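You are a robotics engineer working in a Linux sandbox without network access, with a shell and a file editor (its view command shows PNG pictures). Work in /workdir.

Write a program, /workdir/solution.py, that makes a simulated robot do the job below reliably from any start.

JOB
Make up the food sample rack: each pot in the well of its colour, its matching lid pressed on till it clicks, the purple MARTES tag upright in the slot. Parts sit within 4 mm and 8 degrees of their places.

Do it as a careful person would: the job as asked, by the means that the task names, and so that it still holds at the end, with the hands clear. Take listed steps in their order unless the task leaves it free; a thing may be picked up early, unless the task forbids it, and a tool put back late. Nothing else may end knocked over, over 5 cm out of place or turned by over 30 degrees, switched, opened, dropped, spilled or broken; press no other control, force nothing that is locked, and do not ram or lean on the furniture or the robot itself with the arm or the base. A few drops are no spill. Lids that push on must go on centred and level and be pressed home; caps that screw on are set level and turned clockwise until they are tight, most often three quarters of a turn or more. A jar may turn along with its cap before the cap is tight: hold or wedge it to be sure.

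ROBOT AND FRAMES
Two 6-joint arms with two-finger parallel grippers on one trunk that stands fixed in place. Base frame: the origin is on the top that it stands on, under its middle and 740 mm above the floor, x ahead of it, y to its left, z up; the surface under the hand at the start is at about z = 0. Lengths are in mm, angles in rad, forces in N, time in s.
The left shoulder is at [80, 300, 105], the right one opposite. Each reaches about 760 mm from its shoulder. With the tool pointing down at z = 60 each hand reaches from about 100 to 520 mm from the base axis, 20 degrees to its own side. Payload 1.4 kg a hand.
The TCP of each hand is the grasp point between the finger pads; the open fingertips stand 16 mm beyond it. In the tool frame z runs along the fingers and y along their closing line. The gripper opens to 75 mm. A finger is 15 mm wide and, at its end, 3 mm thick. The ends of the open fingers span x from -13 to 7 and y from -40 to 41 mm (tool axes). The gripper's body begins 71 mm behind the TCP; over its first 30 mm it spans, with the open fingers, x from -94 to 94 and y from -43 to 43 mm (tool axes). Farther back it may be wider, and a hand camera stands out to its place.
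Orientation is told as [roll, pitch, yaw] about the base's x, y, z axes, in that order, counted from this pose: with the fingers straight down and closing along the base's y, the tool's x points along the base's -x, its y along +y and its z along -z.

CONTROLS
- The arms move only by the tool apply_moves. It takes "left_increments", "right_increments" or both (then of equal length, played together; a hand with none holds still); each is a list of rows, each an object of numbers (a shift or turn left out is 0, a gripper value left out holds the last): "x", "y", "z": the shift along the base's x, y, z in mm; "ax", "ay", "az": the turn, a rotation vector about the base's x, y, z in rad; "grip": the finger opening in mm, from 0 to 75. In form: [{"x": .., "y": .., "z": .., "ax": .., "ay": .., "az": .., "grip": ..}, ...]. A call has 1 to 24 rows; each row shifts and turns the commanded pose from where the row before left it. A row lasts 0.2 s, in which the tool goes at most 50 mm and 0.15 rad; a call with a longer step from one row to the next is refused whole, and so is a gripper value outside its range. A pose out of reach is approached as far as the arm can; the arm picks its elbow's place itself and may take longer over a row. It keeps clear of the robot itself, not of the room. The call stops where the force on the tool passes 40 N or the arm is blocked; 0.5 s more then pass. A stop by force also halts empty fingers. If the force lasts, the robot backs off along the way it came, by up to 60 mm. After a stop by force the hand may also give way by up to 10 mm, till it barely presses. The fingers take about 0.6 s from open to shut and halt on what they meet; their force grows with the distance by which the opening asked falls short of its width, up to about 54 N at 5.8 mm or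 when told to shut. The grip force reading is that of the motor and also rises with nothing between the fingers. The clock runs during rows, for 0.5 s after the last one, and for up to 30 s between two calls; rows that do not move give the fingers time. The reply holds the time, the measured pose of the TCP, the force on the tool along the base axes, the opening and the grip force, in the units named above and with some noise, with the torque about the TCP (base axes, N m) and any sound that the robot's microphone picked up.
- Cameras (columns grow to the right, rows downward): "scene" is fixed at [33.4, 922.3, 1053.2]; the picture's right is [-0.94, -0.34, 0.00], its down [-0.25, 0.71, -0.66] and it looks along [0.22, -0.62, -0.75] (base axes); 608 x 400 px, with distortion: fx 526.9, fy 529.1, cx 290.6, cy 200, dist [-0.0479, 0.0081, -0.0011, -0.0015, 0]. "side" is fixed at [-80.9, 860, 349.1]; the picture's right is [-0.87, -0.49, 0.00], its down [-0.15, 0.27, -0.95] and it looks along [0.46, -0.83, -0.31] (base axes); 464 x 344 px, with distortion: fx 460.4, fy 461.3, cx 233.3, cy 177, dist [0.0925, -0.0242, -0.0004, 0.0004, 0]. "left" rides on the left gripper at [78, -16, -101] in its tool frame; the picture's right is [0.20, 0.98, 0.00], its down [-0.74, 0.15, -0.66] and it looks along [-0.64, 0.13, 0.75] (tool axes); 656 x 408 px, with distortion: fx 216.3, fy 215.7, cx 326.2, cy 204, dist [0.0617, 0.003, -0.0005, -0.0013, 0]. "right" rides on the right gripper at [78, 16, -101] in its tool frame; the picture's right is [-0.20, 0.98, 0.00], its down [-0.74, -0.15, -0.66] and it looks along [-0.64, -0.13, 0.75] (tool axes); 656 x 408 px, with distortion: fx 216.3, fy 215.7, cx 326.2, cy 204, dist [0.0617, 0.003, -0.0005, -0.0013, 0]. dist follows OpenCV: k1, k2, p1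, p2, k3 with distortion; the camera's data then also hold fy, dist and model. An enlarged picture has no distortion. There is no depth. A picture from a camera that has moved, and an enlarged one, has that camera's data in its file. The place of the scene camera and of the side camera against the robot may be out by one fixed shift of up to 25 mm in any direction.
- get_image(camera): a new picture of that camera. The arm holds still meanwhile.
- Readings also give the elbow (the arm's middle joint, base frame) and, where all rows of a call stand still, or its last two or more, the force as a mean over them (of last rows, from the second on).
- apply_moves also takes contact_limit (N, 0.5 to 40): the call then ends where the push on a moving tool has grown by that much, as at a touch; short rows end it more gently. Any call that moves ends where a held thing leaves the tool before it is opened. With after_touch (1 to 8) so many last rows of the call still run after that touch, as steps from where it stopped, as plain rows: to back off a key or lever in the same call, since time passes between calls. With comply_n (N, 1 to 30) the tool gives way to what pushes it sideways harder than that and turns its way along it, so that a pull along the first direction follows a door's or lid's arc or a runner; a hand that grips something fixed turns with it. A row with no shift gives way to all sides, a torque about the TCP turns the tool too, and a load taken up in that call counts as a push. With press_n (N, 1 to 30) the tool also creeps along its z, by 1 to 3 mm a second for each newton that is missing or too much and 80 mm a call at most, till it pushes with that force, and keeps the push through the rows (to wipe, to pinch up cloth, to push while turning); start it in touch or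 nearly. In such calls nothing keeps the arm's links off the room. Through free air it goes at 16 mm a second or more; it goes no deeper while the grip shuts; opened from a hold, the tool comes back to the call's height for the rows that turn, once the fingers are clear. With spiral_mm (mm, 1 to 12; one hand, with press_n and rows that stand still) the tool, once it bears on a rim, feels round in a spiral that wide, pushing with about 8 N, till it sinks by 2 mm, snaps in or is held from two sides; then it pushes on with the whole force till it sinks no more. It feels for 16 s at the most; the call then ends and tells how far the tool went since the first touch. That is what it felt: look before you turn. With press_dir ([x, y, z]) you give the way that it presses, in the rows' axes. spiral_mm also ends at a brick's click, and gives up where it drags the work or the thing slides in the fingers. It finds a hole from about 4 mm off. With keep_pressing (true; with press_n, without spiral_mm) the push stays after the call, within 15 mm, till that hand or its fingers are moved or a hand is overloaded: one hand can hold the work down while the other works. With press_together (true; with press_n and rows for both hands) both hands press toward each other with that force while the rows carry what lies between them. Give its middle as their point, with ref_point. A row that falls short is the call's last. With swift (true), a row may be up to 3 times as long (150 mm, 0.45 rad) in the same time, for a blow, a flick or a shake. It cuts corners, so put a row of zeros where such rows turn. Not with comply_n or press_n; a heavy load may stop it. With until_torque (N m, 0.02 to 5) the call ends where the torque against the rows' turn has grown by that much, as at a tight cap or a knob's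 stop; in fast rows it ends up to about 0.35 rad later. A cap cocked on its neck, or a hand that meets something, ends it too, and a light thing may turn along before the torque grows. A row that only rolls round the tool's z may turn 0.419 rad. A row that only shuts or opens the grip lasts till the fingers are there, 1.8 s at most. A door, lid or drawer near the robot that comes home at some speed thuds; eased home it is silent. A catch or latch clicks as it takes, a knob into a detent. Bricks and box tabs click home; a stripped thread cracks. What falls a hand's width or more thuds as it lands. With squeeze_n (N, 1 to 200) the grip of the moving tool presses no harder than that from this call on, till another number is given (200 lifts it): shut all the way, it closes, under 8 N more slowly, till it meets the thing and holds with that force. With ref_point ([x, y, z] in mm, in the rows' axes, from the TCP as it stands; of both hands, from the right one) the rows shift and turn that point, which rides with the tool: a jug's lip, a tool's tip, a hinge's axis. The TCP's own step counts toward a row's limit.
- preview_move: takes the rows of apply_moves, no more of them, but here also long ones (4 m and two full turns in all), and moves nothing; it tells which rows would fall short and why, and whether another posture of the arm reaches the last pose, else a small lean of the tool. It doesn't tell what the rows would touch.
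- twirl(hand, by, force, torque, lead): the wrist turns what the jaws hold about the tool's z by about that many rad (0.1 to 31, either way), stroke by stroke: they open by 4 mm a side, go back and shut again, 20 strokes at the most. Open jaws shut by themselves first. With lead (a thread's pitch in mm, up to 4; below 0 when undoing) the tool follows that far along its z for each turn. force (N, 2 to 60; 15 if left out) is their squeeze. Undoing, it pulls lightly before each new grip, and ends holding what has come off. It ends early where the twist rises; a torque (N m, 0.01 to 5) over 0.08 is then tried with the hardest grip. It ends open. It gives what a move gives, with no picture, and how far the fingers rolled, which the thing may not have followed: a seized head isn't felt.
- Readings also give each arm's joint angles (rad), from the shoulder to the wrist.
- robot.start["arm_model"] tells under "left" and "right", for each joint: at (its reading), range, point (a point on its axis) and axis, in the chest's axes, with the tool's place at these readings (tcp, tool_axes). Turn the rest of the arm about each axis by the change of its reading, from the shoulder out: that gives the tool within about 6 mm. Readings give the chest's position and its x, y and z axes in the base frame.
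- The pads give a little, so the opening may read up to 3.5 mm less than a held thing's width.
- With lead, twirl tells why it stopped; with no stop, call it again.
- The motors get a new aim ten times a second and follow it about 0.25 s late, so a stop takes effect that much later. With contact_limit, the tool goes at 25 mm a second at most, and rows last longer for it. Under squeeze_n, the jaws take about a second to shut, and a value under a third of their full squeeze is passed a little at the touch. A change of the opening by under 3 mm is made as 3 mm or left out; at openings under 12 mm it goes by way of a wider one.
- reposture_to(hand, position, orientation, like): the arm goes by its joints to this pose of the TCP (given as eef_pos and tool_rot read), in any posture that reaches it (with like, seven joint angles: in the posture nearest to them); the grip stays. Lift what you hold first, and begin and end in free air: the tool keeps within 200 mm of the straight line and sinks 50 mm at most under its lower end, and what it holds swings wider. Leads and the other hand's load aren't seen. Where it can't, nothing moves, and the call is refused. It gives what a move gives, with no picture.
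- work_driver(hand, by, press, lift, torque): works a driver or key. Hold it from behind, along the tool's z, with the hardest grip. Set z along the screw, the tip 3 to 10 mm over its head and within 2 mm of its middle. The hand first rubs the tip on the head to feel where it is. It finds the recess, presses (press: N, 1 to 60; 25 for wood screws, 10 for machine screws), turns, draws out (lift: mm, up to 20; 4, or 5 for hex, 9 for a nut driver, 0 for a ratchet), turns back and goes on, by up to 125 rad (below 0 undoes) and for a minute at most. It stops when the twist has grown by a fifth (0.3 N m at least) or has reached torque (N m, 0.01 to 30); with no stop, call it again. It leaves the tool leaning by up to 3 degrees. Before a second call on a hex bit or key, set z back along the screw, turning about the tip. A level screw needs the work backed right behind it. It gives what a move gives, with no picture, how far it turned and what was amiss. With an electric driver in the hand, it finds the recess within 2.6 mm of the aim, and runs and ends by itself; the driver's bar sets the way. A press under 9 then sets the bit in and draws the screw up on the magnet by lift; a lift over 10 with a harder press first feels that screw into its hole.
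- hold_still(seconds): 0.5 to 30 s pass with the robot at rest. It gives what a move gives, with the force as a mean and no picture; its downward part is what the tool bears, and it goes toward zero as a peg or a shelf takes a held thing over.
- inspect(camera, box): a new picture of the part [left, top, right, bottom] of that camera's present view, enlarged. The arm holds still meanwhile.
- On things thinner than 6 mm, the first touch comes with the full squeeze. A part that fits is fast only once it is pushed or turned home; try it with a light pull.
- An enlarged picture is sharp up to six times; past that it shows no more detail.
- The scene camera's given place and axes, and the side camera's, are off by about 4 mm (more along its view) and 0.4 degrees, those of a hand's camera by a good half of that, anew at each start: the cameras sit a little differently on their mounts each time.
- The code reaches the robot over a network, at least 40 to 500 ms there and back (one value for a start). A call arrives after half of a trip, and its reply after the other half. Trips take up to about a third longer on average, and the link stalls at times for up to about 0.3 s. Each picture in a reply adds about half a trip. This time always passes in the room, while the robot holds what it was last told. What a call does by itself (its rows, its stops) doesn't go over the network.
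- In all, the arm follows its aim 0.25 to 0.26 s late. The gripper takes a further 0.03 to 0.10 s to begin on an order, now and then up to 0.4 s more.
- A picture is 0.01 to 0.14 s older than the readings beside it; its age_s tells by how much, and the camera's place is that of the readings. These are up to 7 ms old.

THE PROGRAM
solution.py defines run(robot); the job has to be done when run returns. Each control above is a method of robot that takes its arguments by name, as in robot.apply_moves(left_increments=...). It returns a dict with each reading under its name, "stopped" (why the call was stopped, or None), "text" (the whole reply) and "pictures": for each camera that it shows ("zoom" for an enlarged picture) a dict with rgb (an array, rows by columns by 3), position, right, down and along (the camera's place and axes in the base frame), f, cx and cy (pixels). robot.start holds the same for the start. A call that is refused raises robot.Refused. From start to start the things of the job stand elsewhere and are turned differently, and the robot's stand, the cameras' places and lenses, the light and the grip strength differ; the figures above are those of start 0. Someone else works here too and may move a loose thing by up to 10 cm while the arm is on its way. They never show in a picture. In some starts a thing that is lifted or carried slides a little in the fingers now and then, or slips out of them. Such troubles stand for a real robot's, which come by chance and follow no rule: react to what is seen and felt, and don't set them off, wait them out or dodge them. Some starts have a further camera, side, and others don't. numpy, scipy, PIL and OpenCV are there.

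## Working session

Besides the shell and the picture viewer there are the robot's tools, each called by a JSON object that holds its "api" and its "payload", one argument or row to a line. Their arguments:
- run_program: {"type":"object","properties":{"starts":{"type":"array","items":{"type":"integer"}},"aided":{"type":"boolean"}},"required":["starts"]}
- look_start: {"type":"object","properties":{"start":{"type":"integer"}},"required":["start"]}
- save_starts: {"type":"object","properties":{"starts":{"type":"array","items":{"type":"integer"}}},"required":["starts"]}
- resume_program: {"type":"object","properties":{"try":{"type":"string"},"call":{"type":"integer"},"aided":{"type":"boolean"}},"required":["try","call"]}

Start 0 reads:
time: 0.0
left_eef_pos: [397.2, 296.7, 115.9]
left_tool_rot: [-0.003, 0.023, 0.0]
left_ft_force: [0.6, -0.2, -0.2]
left_torque: [0.02, 0.04, 0.0]
left_grip_width: 75.1
left_grasp_force: 0.0
left_joint angles: [0.007, 0.45, 0.0, 1.311, 1.403, 1.567, 0.007]
left_elbow: [194.9, 299.1, 343.0]
right_eef_pos: [396.6, -297.1, 123.5]
right_tool_rot: [0.004, 0.033, 0.0]
right_ft_force: [0.5, 0.3, -0.2]
right_torque: [0.02, 0.06, -0.01]
right_grip_width: 75.1
right_grasp_force: 0.0
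right_joint angles: [0.007, 0.461, 0.0, 1.269, 1.447, 1.567, 0.005]
right_elbow: [197.0, -298.8, 341.0]
chest position: [0.1, 0.0, 105.0]
chest axes: [[1.0, 0.0, 0.0], [0.0, 1.0, 0.0], [0.0, 0.0, 1.0]]
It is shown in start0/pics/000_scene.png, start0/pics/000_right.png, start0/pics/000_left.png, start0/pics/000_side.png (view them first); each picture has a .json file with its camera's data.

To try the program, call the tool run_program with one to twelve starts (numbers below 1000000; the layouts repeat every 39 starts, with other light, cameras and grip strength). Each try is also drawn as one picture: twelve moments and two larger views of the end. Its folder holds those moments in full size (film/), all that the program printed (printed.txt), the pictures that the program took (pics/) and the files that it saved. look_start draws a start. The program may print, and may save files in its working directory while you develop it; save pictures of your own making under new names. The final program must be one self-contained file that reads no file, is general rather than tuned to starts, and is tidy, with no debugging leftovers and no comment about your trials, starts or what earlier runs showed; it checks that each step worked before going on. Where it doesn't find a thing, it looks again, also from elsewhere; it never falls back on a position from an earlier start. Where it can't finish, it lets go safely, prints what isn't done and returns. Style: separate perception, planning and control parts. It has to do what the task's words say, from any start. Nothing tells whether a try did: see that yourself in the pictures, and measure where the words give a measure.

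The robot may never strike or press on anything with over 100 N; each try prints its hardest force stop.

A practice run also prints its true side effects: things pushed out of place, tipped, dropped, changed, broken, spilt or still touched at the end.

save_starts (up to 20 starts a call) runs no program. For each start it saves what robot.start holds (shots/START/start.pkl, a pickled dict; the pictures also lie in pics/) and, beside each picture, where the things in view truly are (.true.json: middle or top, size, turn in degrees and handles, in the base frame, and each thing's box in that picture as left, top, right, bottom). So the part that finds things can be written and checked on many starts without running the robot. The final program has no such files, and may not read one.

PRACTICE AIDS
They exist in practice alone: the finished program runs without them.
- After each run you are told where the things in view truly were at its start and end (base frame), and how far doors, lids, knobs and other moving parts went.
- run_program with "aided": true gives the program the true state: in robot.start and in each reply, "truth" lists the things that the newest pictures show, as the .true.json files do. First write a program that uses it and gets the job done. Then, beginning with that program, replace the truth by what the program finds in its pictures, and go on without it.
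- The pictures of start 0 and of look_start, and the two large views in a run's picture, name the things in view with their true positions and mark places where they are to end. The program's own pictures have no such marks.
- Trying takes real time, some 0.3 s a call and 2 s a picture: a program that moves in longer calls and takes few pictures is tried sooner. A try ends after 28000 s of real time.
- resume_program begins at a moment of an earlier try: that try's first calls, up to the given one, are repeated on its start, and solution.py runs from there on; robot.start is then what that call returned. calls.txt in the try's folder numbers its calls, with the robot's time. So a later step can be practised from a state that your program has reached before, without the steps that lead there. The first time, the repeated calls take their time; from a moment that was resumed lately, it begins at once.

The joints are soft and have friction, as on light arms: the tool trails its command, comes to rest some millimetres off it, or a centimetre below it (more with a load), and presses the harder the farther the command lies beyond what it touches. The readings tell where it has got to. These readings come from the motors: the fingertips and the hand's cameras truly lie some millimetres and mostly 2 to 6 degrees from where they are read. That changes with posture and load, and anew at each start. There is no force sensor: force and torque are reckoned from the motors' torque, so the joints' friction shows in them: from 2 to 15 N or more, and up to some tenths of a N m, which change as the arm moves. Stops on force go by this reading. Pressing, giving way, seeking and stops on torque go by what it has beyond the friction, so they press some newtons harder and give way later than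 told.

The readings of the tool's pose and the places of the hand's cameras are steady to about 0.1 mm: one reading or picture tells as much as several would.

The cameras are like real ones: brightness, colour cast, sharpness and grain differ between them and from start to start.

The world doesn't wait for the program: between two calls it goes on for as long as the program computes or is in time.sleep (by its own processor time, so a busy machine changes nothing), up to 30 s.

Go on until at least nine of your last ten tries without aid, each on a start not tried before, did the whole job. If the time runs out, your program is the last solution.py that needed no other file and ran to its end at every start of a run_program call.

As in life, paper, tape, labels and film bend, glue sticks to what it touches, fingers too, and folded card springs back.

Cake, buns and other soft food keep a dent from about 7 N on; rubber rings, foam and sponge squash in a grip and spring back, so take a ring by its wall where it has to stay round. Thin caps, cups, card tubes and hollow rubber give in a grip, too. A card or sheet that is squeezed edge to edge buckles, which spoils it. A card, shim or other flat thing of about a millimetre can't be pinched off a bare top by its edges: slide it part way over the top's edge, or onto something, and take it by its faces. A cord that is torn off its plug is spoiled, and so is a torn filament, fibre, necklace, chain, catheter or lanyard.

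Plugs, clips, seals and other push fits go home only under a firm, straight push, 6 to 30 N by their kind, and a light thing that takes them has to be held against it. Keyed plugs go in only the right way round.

```bash
cd /workdir; ls -laR . | head -50; cat start0/pics/*.json; nproc; free -g; python3 -c "import cv2, numpy, scipy; print(cv2.__version__, numpy.__version__, scipy.__version__)"; python3 --version
```

```text
.:
total 16
drwxr-xr-x  4 agent agent 4096 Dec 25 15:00 .
drwxr-xr-x 22 root  root  4096 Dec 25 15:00 ..
drwxr-xr-x  2 agent agent 4096 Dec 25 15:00 pics
drwxr-xr-x  3 agent agent 4096 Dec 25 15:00 start0

./pics:
total 8
drwxr-xr-x 2 agent agent 4096 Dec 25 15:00 .
drwxr-xr-x 4 agent agent 4096 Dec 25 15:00 ..

./start0:
total 12
drwxr-xr-x 3 agent agent 4096 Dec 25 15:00 .
drwxr-xr-x 4 agent agent 4096 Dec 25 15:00 ..
drwxr-xr-x 2 agent agent 4096 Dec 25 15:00 pics

./start0/pics:
total 1340
drwxr-xr-x 2 agent agent   4096 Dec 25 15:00 .
drwxr-xr-x 3 agent agent   4096 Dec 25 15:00 ..
-rw-r--r-- 1 agent agent    270 Jan  1  1970 000_left.json
-rw-r--r-- 1 agent agent 328520 Jan  1  1970 000_left.png
-rw-r--r-- 1 agent agent    276 Jan  1  1970 000_right.json
-rw-r--r-- 1 agent agent 354288 Jan  1  1970 000_right.png
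-rw-r--r-- 1 agent agent    275 Jan  1  1970 000_scene.json
-rw-r--r-- 1 agent agent 411568 Jan  1  1970 000_scene.png
-rw-r--r-- 1 agent agent    272 Jan  1  1970 000_side.json
-rw-r--r-- 1 agent agent 242655 Jan  1  1970 000_side.png
{"position": [321.1, 281.6, 217.4], "right": [-0.2025, 0.9793, 0.0], "down": [0.7532, 0.1558, 0.6392], "along": [0.6259, 0.1295, -0.7691], "f": 216.3, "cx": 326.2, "cy": 204.0, "fy": 215.7, "dist": [0.0617, 0.003, -0.0005, -0.0013, 0], "model": "radial", "age_s": 0.086}{"position": [322.0, -281.0, 226.0], "right": [0.2026, 0.9792, -0.0039], "down": [0.7598, -0.1547, 0.6315], "along": [0.6178, -0.1309, -0.7754], "f": 216.3, "cx": 326.2, "cy": 204.0, "fy": 215.7, "dist": [0.0617, 0.003, -0.0005, -0.0013, 0], "model": "radial", "age_s": 0.087}{"position": [33.4, 922.3, 1053.2], "right": [-0.9418, -0.336, 0.0], "down": [-0.2518, 0.7058, -0.6621], "along": [0.2225, -0.6236, -0.7494], "f": 526.9, "cx": 290.6, "cy": 200.0, "fy": 529.1, "dist": [-0.0479, 0.0081, -0.0011, -0.0015, 0], "model": "radial", "age_s": 0.115}{"position": [-80.9, 860.0, 349.1], "right": [-0.8733, -0.4872, 0.0], "down": [-0.1506, 0.27, -0.951], "along": [0.4633, -0.8305, -0.3091], "f": 460.4, "cx": 233.3, "cy": 177.0, "fy": 461.3, "dist": [0.0925, -0.0242, -0.0004, 0.0004, 0], "model": "radial", "age_s": 0.097}2
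               total        used        free      shared  buff/cache   available
Mem:               3           0           3           0           0           3
Swap:              0           0           0
4.12.0 2.3.5 1.16.1
Python 3.13.15
```

View /workdir/start0/pics/000_scene.png

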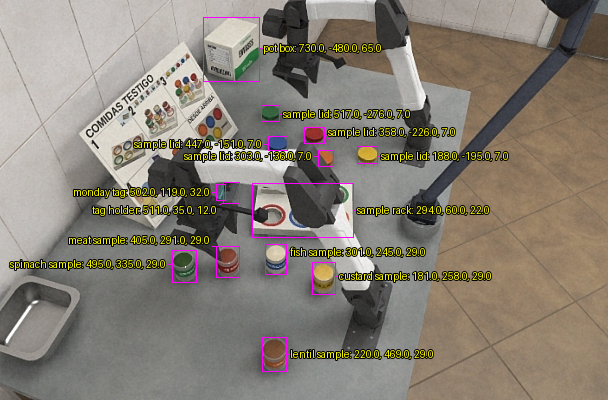

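View /workdir/start0/pics/000_right.png

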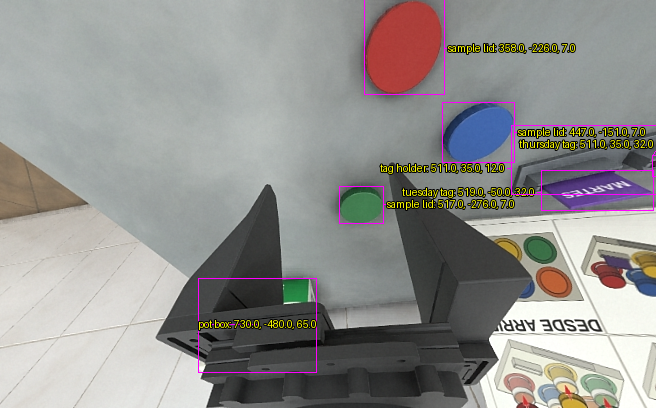

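View /workdir/start0/pics/000_left.png

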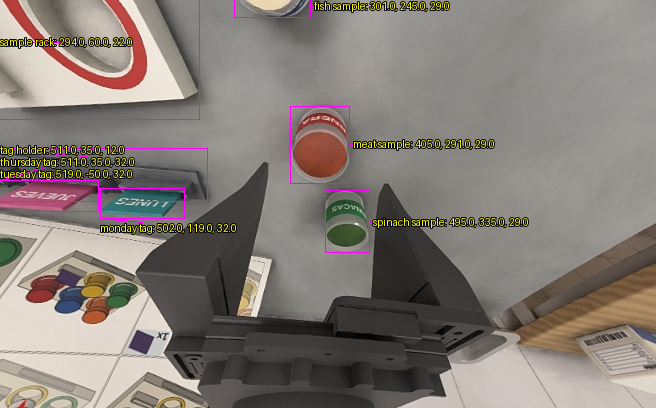

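View /workdir/start0/pics/000_side.png

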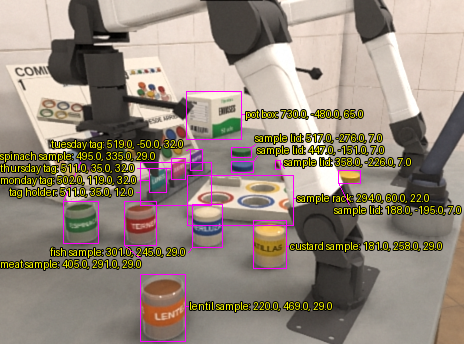

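{"api": "save_starts", "payload": {
  "starts": [0,1,2,3,4,5,6,7,8,9,10,11,12,13,14,15,16,17,18,19]
}}

```text
shots/0: start.pkl, pics/000_scene.true.json, pics/000_right.true.json, pics/000_left.true.json, pics/000_side.true.json
shots/1: start.pkl, pics/000_scene.true.json, pics/000_right.true.json, pics/000_left.true.json, pics/000_side.true.json
shots/2: start.pkl, pics/000_scene.true.json, pics/000_right.true.json, pics/000_left.true.json, pics/000_side.true.json
shots/3: start.pkl, pics/000_scene.true.json, pics/000_right.true.json, pics/000_left.true.json, pics/000_side.true.json
shots/4: start.pkl, pics/000_scene.true.json, pics/000_right.true.json, pics/000_left.true.json, pics/000_side.true.json
shots/5: start.pkl, pics/000_scene.true.json, pics/000_right.true.json, pics/000_left.true.json, pics/000_side.true.json
shots/6: start.pkl, pics/000_scene.true.json, pics/000_right.true.json, pics/000_left.true.json, pics/000_side.true.json
shots/7: start.pkl, pics/000_scene.true.json, pics/000_right.true.json, pics/000_left.true.json, pics/000_side.true.json
shots/8: start.pkl, pics/000_scene.true.json, pics/000_right.true.json, pics/000_left.true.json, pics/000_side.true.json
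shots/9: start.pkl, pics/000_scene.true.json, pics/000_right.true.json, pics/000_left.true.json, pics/000_side.true.json
shots/10: start.pkl, pics/000_scene.true.json, pics/000_right.true.json, pics/000_left.true.json, pics/000_side.true.json
shots/11: start.pkl, pics/000_scene.true.json, pics/000_right.true.json, pics/000_left.true.json, pics/000_side.true.json
shots/12: start.pkl, pics/000_scene.true.json, pics/000_right.true.json, pics/000_left.true.json, pics/000_side.true.json
shots/13: start.pkl, pics/000_scene.true.json, pics/000_right.true.json, pics/000_left.true.json, pics/000_side.true.json
shots/14: start.pkl, pics/000_scene.true.json, pics/000_right.true.json, pics/000_left.true.json, pics/000_side.true.json
shots/15: start.pkl, pics/000_scene.true.json, pics/000_right.true.json, pics/000_left.true.json, pics/000_side.true.json
shots/16: start.pkl, pics/000_scene.true.json, pics/000_right.true.json, pics/000_left.true.json, pics/000_side.true.json
shots/17: start.pkl, pics/000_scene.true.json, pics/000_right.true.json, pics/000_left.true.json, pics/000_side.true.json
shots/18: start.pkl, pics/000_scene.true.json, pics/000_right.true.json, pics/000_left.true.json, pics/000_side.true.json
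shots/19: start.pkl, pics/000_scene.true.json, pics/000_right.true.json, pics/000_left.true.json, pics/000_side.true.json
```

{"api": "look_start", "payload": {
  "start": 1
}}

```text
time: 0.0
left_eef_pos: [396.9, 297.0, 124.6]
left_tool_rot: [-0.005, 0.023, 0.0]
left_ft_force: [0.8, -0.6, 0.0]
left_torque: [0.0, 0.01, 0.02]
left_grip_width: 75.0
left_grasp_force: 0.0
left_joint angles: [0.005, 0.452, 0.0, 1.274, 1.438, 1.566, 0.005]
left_elbow: [194.9, 299.1, 341.9]
right_eef_pos: [398.2, -297.3, 125.3]
right_tool_rot: [0.004, 0.024, -0.002]
right_ft_force: [-0.1, 0.1, 0.4]
right_torque: [-0.02, 0.0, 0.01]
right_grip_width: 75.0
right_grasp_force: 0.1
right_joint angles: [0.005, 0.459, 0.0, 1.262, 1.445, 1.567, 0.007]
right_elbow: [196.8, -299.0, 342.0]
chest position: [-0.1, 0.1, 104.9]
chest axes: [[1.0, 0.0, 0.0], [0.0, 1.0, 0.0], [0.0, 0.0, 1.0]]
pictures: runs/002_start1/pics/000_scene.png, runs/002_start1/pics/000_right.png, runs/002_start1/pics/000_left.png, runs/002_start1/pics/000_side.png
```

```bash
cd /workdir; ls -R shots/0; for c in scene left; do cat shots/0/pics/000_$c.true.json; echo; done; python3 -c "
import pickle, pprint
d=pickle.load(open('shots/0/start.pkl','rb'))
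for k,v in d.items():
    if k=='pictures':
        for c,p in v.items():
            print(c, {kk:(vv if kk!='rgb' else vv.shape) for kk,vv in p.items()})
    else: print(k, ':', v)
"
```

```text
shots/0:
pics
start.pkl

shots/0/pics:
000_left.json
000_left.png
000_left.true.json
000_right.json
000_right.png
000_right.true.json
000_scene.json
000_scene.png
000_scene.true.json
000_side.json
000_side.png
000_side.true.json
{"time_s": 0.0, "things": [{"name": "sample rack", "centre": [294.0, 60.0, 22.0], "size": [250.0, 166.0, 44.0], "yaw": 16.0, "tilt": 0, "foot_top_z": [0.0, 44.0], "box": [252, 183, 353, 237]}, {"name": "lentil sample", "centre": [220.0, 469.0, 29.0], "size": [49.0, 49.0, 58.0], "yaw": -5.0, "tilt": 0, "foot_top_z": [0.0, 58.0], "box": [262, 337, 286, 371]}, {"name": "fish sample", "centre": [301.0, 245.0, 29.0], "size": [49.0, 49.0, 58.0], "yaw": -63.0, "tilt": 0, "foot_top_z": [0.0, 58.0], "box": [265, 244, 286, 274]}, {"name": "meat sample", "centre": [405.0, 291.0, 29.0], "size": [49.0, 49.0, 58.0], "yaw": 163.0, "tilt": 0, "foot_top_z": [0.0, 58.0], "box": [216, 246, 239, 277]}, {"name": "spinach sample", "centre": [495.0, 335.0, 29.0], "size": [49.0, 49.0, 58.0], "yaw": -18.0, "tilt": 0, "foot_top_z": [0.0, 58.0], "box": [172, 250, 196, 282]}, {"name": "custard sample", "centre": [181.0, 258.0, 29.0], "size": [49.0, 49.0, 58.0], "yaw": 94.0, "tilt": 0, "foot_top_z": [0.0, 58.0], "box": [312, 262, 335, 294]}, {"name": "tuesday tag", "centre": [519.0, -50.0, 32.0], "size": [55.0, 4.0, 52.0], "yaw": -84.0, "tilt": 0, "foot_top_z": [6.0, 58.0]}, {"name": "sample lid", "centre": [303.0, -136.0, 7.0], "size": [56.0, 56.0, 14.0], "yaw": 17.0, "tilt": 0, "foot_top_z": [0.0, 14.0], "box": [318, 150, 333, 166]}, {"name": "sample lid", "centre": [447.0, -151.0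, 7.0], "size": [56.0, 56.0, 14.0], "yaw": 150.0, "tilt": 0, "foot_top_z": [0.0, 14.0], "box": [268, 136, 287, 150]}, {"name": "sample lid", "centre": [358.0, -226.0, 7.0], "size": [56.0, 56.0, 14.0], "yaw": 96.0, "tilt": 0, "foot_top_z": [0.0, 14.0], "box": [304, 127, 324, 143]}, {"name": "sample lid", "centre": [517.0, -276.0, 7.0], "size": [56.0, 56.0, 14.0], "yaw": -42.0, "tilt": 0, "foot_top_z": [0.0, 14.0], "box": [261, 105, 279, 121]}, {"name": "sample lid", "centre": [188.0, -195.0, 7.0], "size": [56.0, 56.0, 14.0], "yaw": 145.0, "tilt": 0, "foot_top_z": [0.0, 14.0], "box": [357, 146, 377, 163]}, {"name": "monday tag", "centre": [502.0, 119.0, 32.0], "size": [55.0, 4.0, 52.0], "yaw": -84.0, "tilt": 0, "foot_top_z": [6.0, 58.0], "box": [216, 184, 225, 200]}, {"name": "thursday tag", "centre": [511.0, 35.0, 32.0], "size": [55.0, 4.0, 52.0], "yaw": -84.0, "tilt": 0, "foot_top_z": [6.0, 58.0]}, {"name": "tag holder", "centre": [511.0, 35.0, 12.0], "size": [250.0, 40.0, 24.0], "yaw": -84.0, "tilt": 0, "foot_top_z": [0.0, 24.0], "box": [223, 182, 239, 203]}, {"name": "pot box", "centre": [730.0, -480.0, 65.0], "size": [160.0, 110.0, 130.0], "yaw": -98.0, "tilt": 0, "foot_top_z": [0.0, 130.0], "box": [203, 17, 259, 81]}]}
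{"time_s": 0.0, "things": [{"name": "sample rack", "centre": [294.0, 60.0, 22.0], "size": [250.0, 166.0, 44.0], "yaw": 16.0, "tilt": 0, "foot_top_z": [0.0, 44.0], "box": [-53, -33, 199, 119]}, {"name": "lentil sample", "centre": [220.0, 469.0, 29.0], "size": [49.0, 49.0, 58.0], "yaw": -5.0, "tilt": 0, "foot_top_z": [0.0, 58.0]}, {"name": "fish sample", "centre": [301.0, 245.0, 29.0], "size": [49.0, 49.0, 58.0], "yaw": -63.0, "tilt": 0, "foot_top_z": [0.0, 58.0], "box": [234, -5, 310, 17]}, {"name": "meat sample", "centre": [405.0, 291.0, 29.0], "size": [49.0, 49.0, 58.0], "yaw": 163.0, "tilt": 0, "foot_top_z": [0.0, 58.0], "box": [290, 106, 349, 183]}, {"name": "spinach sample", "centre": [495.0, 335.0, 29.0], "size": [49.0, 49.0, 58.0], "yaw": -18.0, "tilt": 0, "foot_top_z": [0.0, 58.0], "box": [325, 190, 369, 252]}, {"name": "custard sample", "centre": [181.0, 258.0, 29.0], "size": [49.0, 49.0, 58.0], "yaw": 94.0, "tilt": 0, "foot_top_z": [0.0, 58.0]}, {"name": "tuesday tag", "centre": [519.0, -50.0, 32.0], "size": [55.0, 4.0, 52.0], "yaw": -84.0, "tilt": 0, "foot_top_z": [6.0, 58.0], "box": [-33, 176, -1, 195]}, {"name": "sample lid", "centre": [303.0, -136.0, 7.0], "size": [56.0, 56.0, 14.0], "yaw": 17.0, "tilt": 0, "foot_top_z": [0.0, 14.0]}, {"name": "sample lid", "centre": [447.0, -151.0, 7.0], "size": [56.0, 56.0, 14.0], "yaw": 150.0, "tilt": 0, "foot_top_z": [0.0, 14.0]}, {"name": "sample lid", "centre": [358.0, -226.0, 7.0], "size": [56.0, 56.0, 14.0], "yaw": 96.0, "tilt": 0, "foot_top_z": [0.0, 14.0]}, {"name": "sample lid", "centre": [517.0, -276.0, 7.0], "size": [56.0, 56.0, 14.0], "yaw": -42.0, "tilt": 0, "foot_top_z": [0.0, 14.0]}, {"name": "sample lid", "centre": [188.0, -195.0, 7.0], "size": [56.0, 56.0, 14.0], "yaw": 145.0, "tilt": 0, "foot_top_z": [0.0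, 14.0]}, {"name": "monday tag", "centre": [502.0, 119.0, 32.0], "size": [55.0, 4.0, 52.0], "yaw": -84.0, "tilt": 0, "foot_top_z": [6.0, 58.0], "box": [100, 188, 184, 218]}, {"name": "thursday tag", "centre": [511.0, 35.0, 32.0], "size": [55.0, 4.0, 52.0], "yaw": -84.0, "tilt": 0, "foot_top_z": [6.0, 58.0], "box": [-13, 180, 98, 211]}, {"name": "tag holder", "centre": [511.0, 35.0, 12.0], "size": [250.0, 40.0, 24.0], "yaw": -84.0, "tilt": 0, "foot_top_z": [0.0, 24.0], "box": [-34, 148, 207, 201]}, {"name": "pot box", "centre": [730.0, -480.0, 65.0], "size": [160.0, 110.0, 130.0], "yaw": -98.0, "tilt": 0, "foot_top_z": [0.0, 130.0]}]}
stopped : None
text : time: 0.0
left_eef_pos: [397.2, 296.7, 115.9]
left_tool_rot: [-0.003, 0.023, 0.0]
left_ft_force: [0.6, -0.2, -0.2]
left_torque: [0.02, 0.04, 0.0]
left_grip_width: 75.1
left_grasp_force: 0.0
left_joint angles: [0.007, 0.45, 0.0, 1.311, 1.403, 1.567, 0.007]
left_elbow: [194.9, 299.1, 343.0]
right_eef_pos: [396.6, -297.1, 123.5]
right_tool_rot: [0.004, 0.033, 0.0]
right_ft_force: [0.5, 0.3, -0.2]
right_torque: [0.02, 0.06, -0.01]
right_grip_width: 75.1
right_grasp_force: 0.0
right_joint angles: [0.007, 0.461, 0.0, 1.269, 1.447, 1.567, 0.005]
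right_elbow: [197.0, -298.8, 341.0]
chest position: [0.1, 0.0, 105.0]
chest axes: [[1.0, 0.0, 0.0], [0.0, 1.0, 0.0], [0.0, 0.0, 1.0]]
time : 0.0
left_eef_pos : [397.2, 296.7, 115.9]
left_tool_rot : [-0.003, 0.023, 0.0]
left_ft_force : [0.6, -0.2, -0.2]
left_torque : [0.02, 0.04, 0.0]
left_grip_width : 75.1
left_grasp_force : 0.0
left_joint angles : [0.007, 0.45, 0.0, 1.311, 1.403, 1.567, 0.007]
left_elbow : [194.9, 299.1, 343.0]
right_eef_pos : [396.6, -297.1, 123.5]
right_tool_rot : [0.004, 0.033, 0.0]
right_ft_force : [0.5, 0.3, -0.2]
right_torque : [0.02, 0.06, -0.01]
right_grip_width : 75.1
right_grasp_force : 0.0
right_joint angles : [0.007, 0.461, 0.0, 1.269, 1.447, 1.567, 0.005]
right_elbow : [197.0, -298.8, 341.0]
chest position : [0.1, 0.0, 105.0]
chest axes : [[1.0, 0.0, 0.0], [0.0, 1.0, 0.0], [0.0, 0.0, 1.0]]
scene {'position': array([  33.4,  922.3, 1053.2]), 'right': array([-0.9418, -0.336 ,  0.    ]), 'down': array([-0.2518,  0.7058, -0.6621]), 'along': array([ 0.2225, -0.6236, -0.7494]), 'f': 526.9, 'cx': 290.6, 'cy': 200.0, 'fy': 529.1, 'dist': array([-0.0479,  0.0081, -0.0011, -0.0015,  0.    ]), 'model': 'radial', 'age_s': 0.115, 'rgb': (400, 608, 3)}
right {'position': array([ 322., -281.,  226.]), 'right': array([ 0.2026,  0.9792, -0.0039]), 'down': array([ 0.7598, -0.1547,  0.6315]), 'along': array([ 0.6178, -0.1309, -0.7754]), 'f': 216.3, 'cx': 326.2, 'cy': 204.0, 'fy': 215.7, 'dist': array([ 0.0617,  0.003 , -0.0005, -0.0013,  0.    ]), 'model': 'radial', 'age_s': 0.087, 'rgb': (408, 656, 3)}
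left {'position': array([321.1, 281.6, 217.4]), 'right': array([-0.2025,  0.9793,  0.    ]), 'down': array([0.7532, 0.1558, 0.6392]), 'along': array([ 0.6259,  0.1295, -0.7691]), 'f': 216.3, 'cx': 326.2, 'cy': 204.0, 'fy': 215.7, 'dist': array([ 0.0617,  0.003 , -0.0005, -0.0013,  0.    ]), 'model': 'radial', 'age_s': 0.086, 'rgb': (408, 656, 3)}
side {'position': array([-80.9, 860. , 349.1]), 'right': array([-0.8733, -0.4872,  0.    ]), 'down': array([-0.1506,  0.27  , -0.951 ]), 'along': array([ 0.4633, -0.8305, -0.3091]), 'f': 460.4, 'cx': 233.3, 'cy': 177.0, 'fy': 461.3, 'dist': array([ 0.0925, -0.0242, -0.0004,  0.0004,  0.    ]), 'model': 'radial', 'age_s': 0.097, 'rgb': (344, 464, 3)}
arm_model : {'left': {'at': [0.00681, 0.45047, 0.0, 1.31074, 1.40359, 1.56661, 0.00698], 'range': [[-2.58309, 3.01942], [-1.53589, 2.05949], [0.0, 0.0], [0.03491, 3.05433], [-1.53589, 1.53589], [0.03491, 3.10669], [-2.05949, 2.05949]], 'point': [[60.0, 300.0, -40.9], [80.0, 299.8, 0.0], [80.0, 299.8, 0.0], [195.0, 299.1, 237.7], [446.9, 297.4, 250.2], [484.6, 297.1, 175.3], [444.3, 297.2, 140.9]], 'axis': [[0.0, 0.0, -1.0], [0.0068, 1.0, 0.0], [0.0, 0.0, 0.0], [0.0068, 1.0, 0.0], [0.0068, 1.0, 0.0], [0.9997, -0.0068, -0.0233], [0.0233, 0.0041, 0.9997]], 'slides': [False, False, False, False, False, False, False], 'tcp': [397.3, 296.7, 11.0], 'tool_axes': [[-0.9997, -0.0002, 0.0233], [-0.0003, 1.0, -0.0041], [-0.0233, -0.0041, -0.9997]]}, 'right': {'at': [0.00646, 0.46129, 0.0, 1.26798, 1.44601, 1.56765, 0.00576], 'range': [[-2.58309, 3.01942], [-1.53589, 2.05949], [0.0, 0.0], [0.03491, 3.05433], [-1.53589, 1.53589], [0.03491, 3.10669], [-2.05949, 2.05949]], 'point': [[60.0, -300.0, -40.9], [80.0, -299.8, 0.0], [80.0, -299.8, 0.0], [197.5, -299.1, 236.4], [448.9, -297.5, 257.0], [485.9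, -297.3, 181.8], [445.2, -297.4, 147.8]], 'axis': [[0.0, 0.0, 1.0], [-0.0064, 1.0, 0.0], [0.0, 0.0, 0.0], [-0.0064, 1.0, 0.0], [-0.0064, 1.0, 0.0], [-0.9994, -0.0064, 0.0337], [-0.0337, 0.0029, -0.9994]], 'slides': [False, False, False, False, False, False, False], 'tcp': [396.8, -297.1, 18.4], 'tool_axes': [[-0.9994, -0.0007, 0.0337], [-0.0006, 1.0, 0.0029], [-0.0337, 0.0029, -0.9994]]}}
```

{"api": "save_starts", "payload": {
  "starts": [20,21,22,23,24,25,26,27,28,29,30,31,32,33,34,35,36,37,38]
}}

```text
shots/20: start.pkl, pics/000_scene.true.json, pics/000_right.true.json, pics/000_left.true.json, pics/000_side.true.json
shots/21: start.pkl, pics/000_scene.true.json, pics/000_right.true.json, pics/000_left.true.json, pics/000_side.true.json
shots/22: start.pkl, pics/000_scene.true.json, pics/000_right.true.json, pics/000_left.true.json, pics/000_side.true.json
shots/23: start.pkl, pics/000_scene.true.json, pics/000_right.true.json, pics/000_left.true.json, pics/000_side.true.json
shots/24: start.pkl, pics/000_scene.true.json, pics/000_right.true.json, pics/000_left.true.json, pics/000_side.true.json
shots/25: start.pkl, pics/000_scene.true.json, pics/000_right.true.json, pics/000_left.true.json, pics/000_side.true.json
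shots/26: start.pkl, pics/000_scene.true.json, pics/000_right.true.json, pics/000_left.true.json, pics/000_side.true.json
shots/27: start.pkl, pics/000_scene.true.json, pics/000_right.true.json, pics/000_left.true.json, pics/000_side.true.json
shots/28: start.pkl, pics/000_scene.true.json, pics/000_right.true.json, pics/000_left.true.json, pics/000_side.true.json
shots/29: start.pkl, pics/000_scene.true.json, pics/000_right.true.json, pics/000_left.true.json, pics/000_side.true.json
shots/30: start.pkl, pics/000_scene.true.json, pics/000_right.true.json, pics/000_left.true.json, pics/000_side.true.json
shots/31: start.pkl, pics/000_scene.true.json, pics/000_right.true.json, pics/000_left.true.json, pics/000_side.true.json
shots/32: start.pkl, pics/000_scene.true.json, pics/000_right.true.json, pics/000_left.true.json, pics/000_side.true.json
shots/33: start.pkl, pics/000_scene.true.json, pics/000_right.true.json, pics/000_left.true.json, pics/000_side.true.json
shots/34: start.pkl, pics/000_scene.true.json, pics/000_right.true.json, pics/000_left.true.json, pics/000_side.true.json
shots/35: start.pkl, pics/000_scene.true.json, pics/000_right.true.json, pics/000_left.true.json, pics/000_side.true.json
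shots/36: start.pkl, pics/000_scene.true.json, pics/000_right.true.json, pics/000_left.true.json, pics/000_side.true.json
shots/37: start.pkl, pics/000_scene.true.json, pics/000_right.true.json, pics/000_left.true.json, pics/000_side.true.json
shots/38: start.pkl, pics/000_scene.true.json, pics/000_right.true.json, pics/000_left.true.json, pics/000_side.true.json
```

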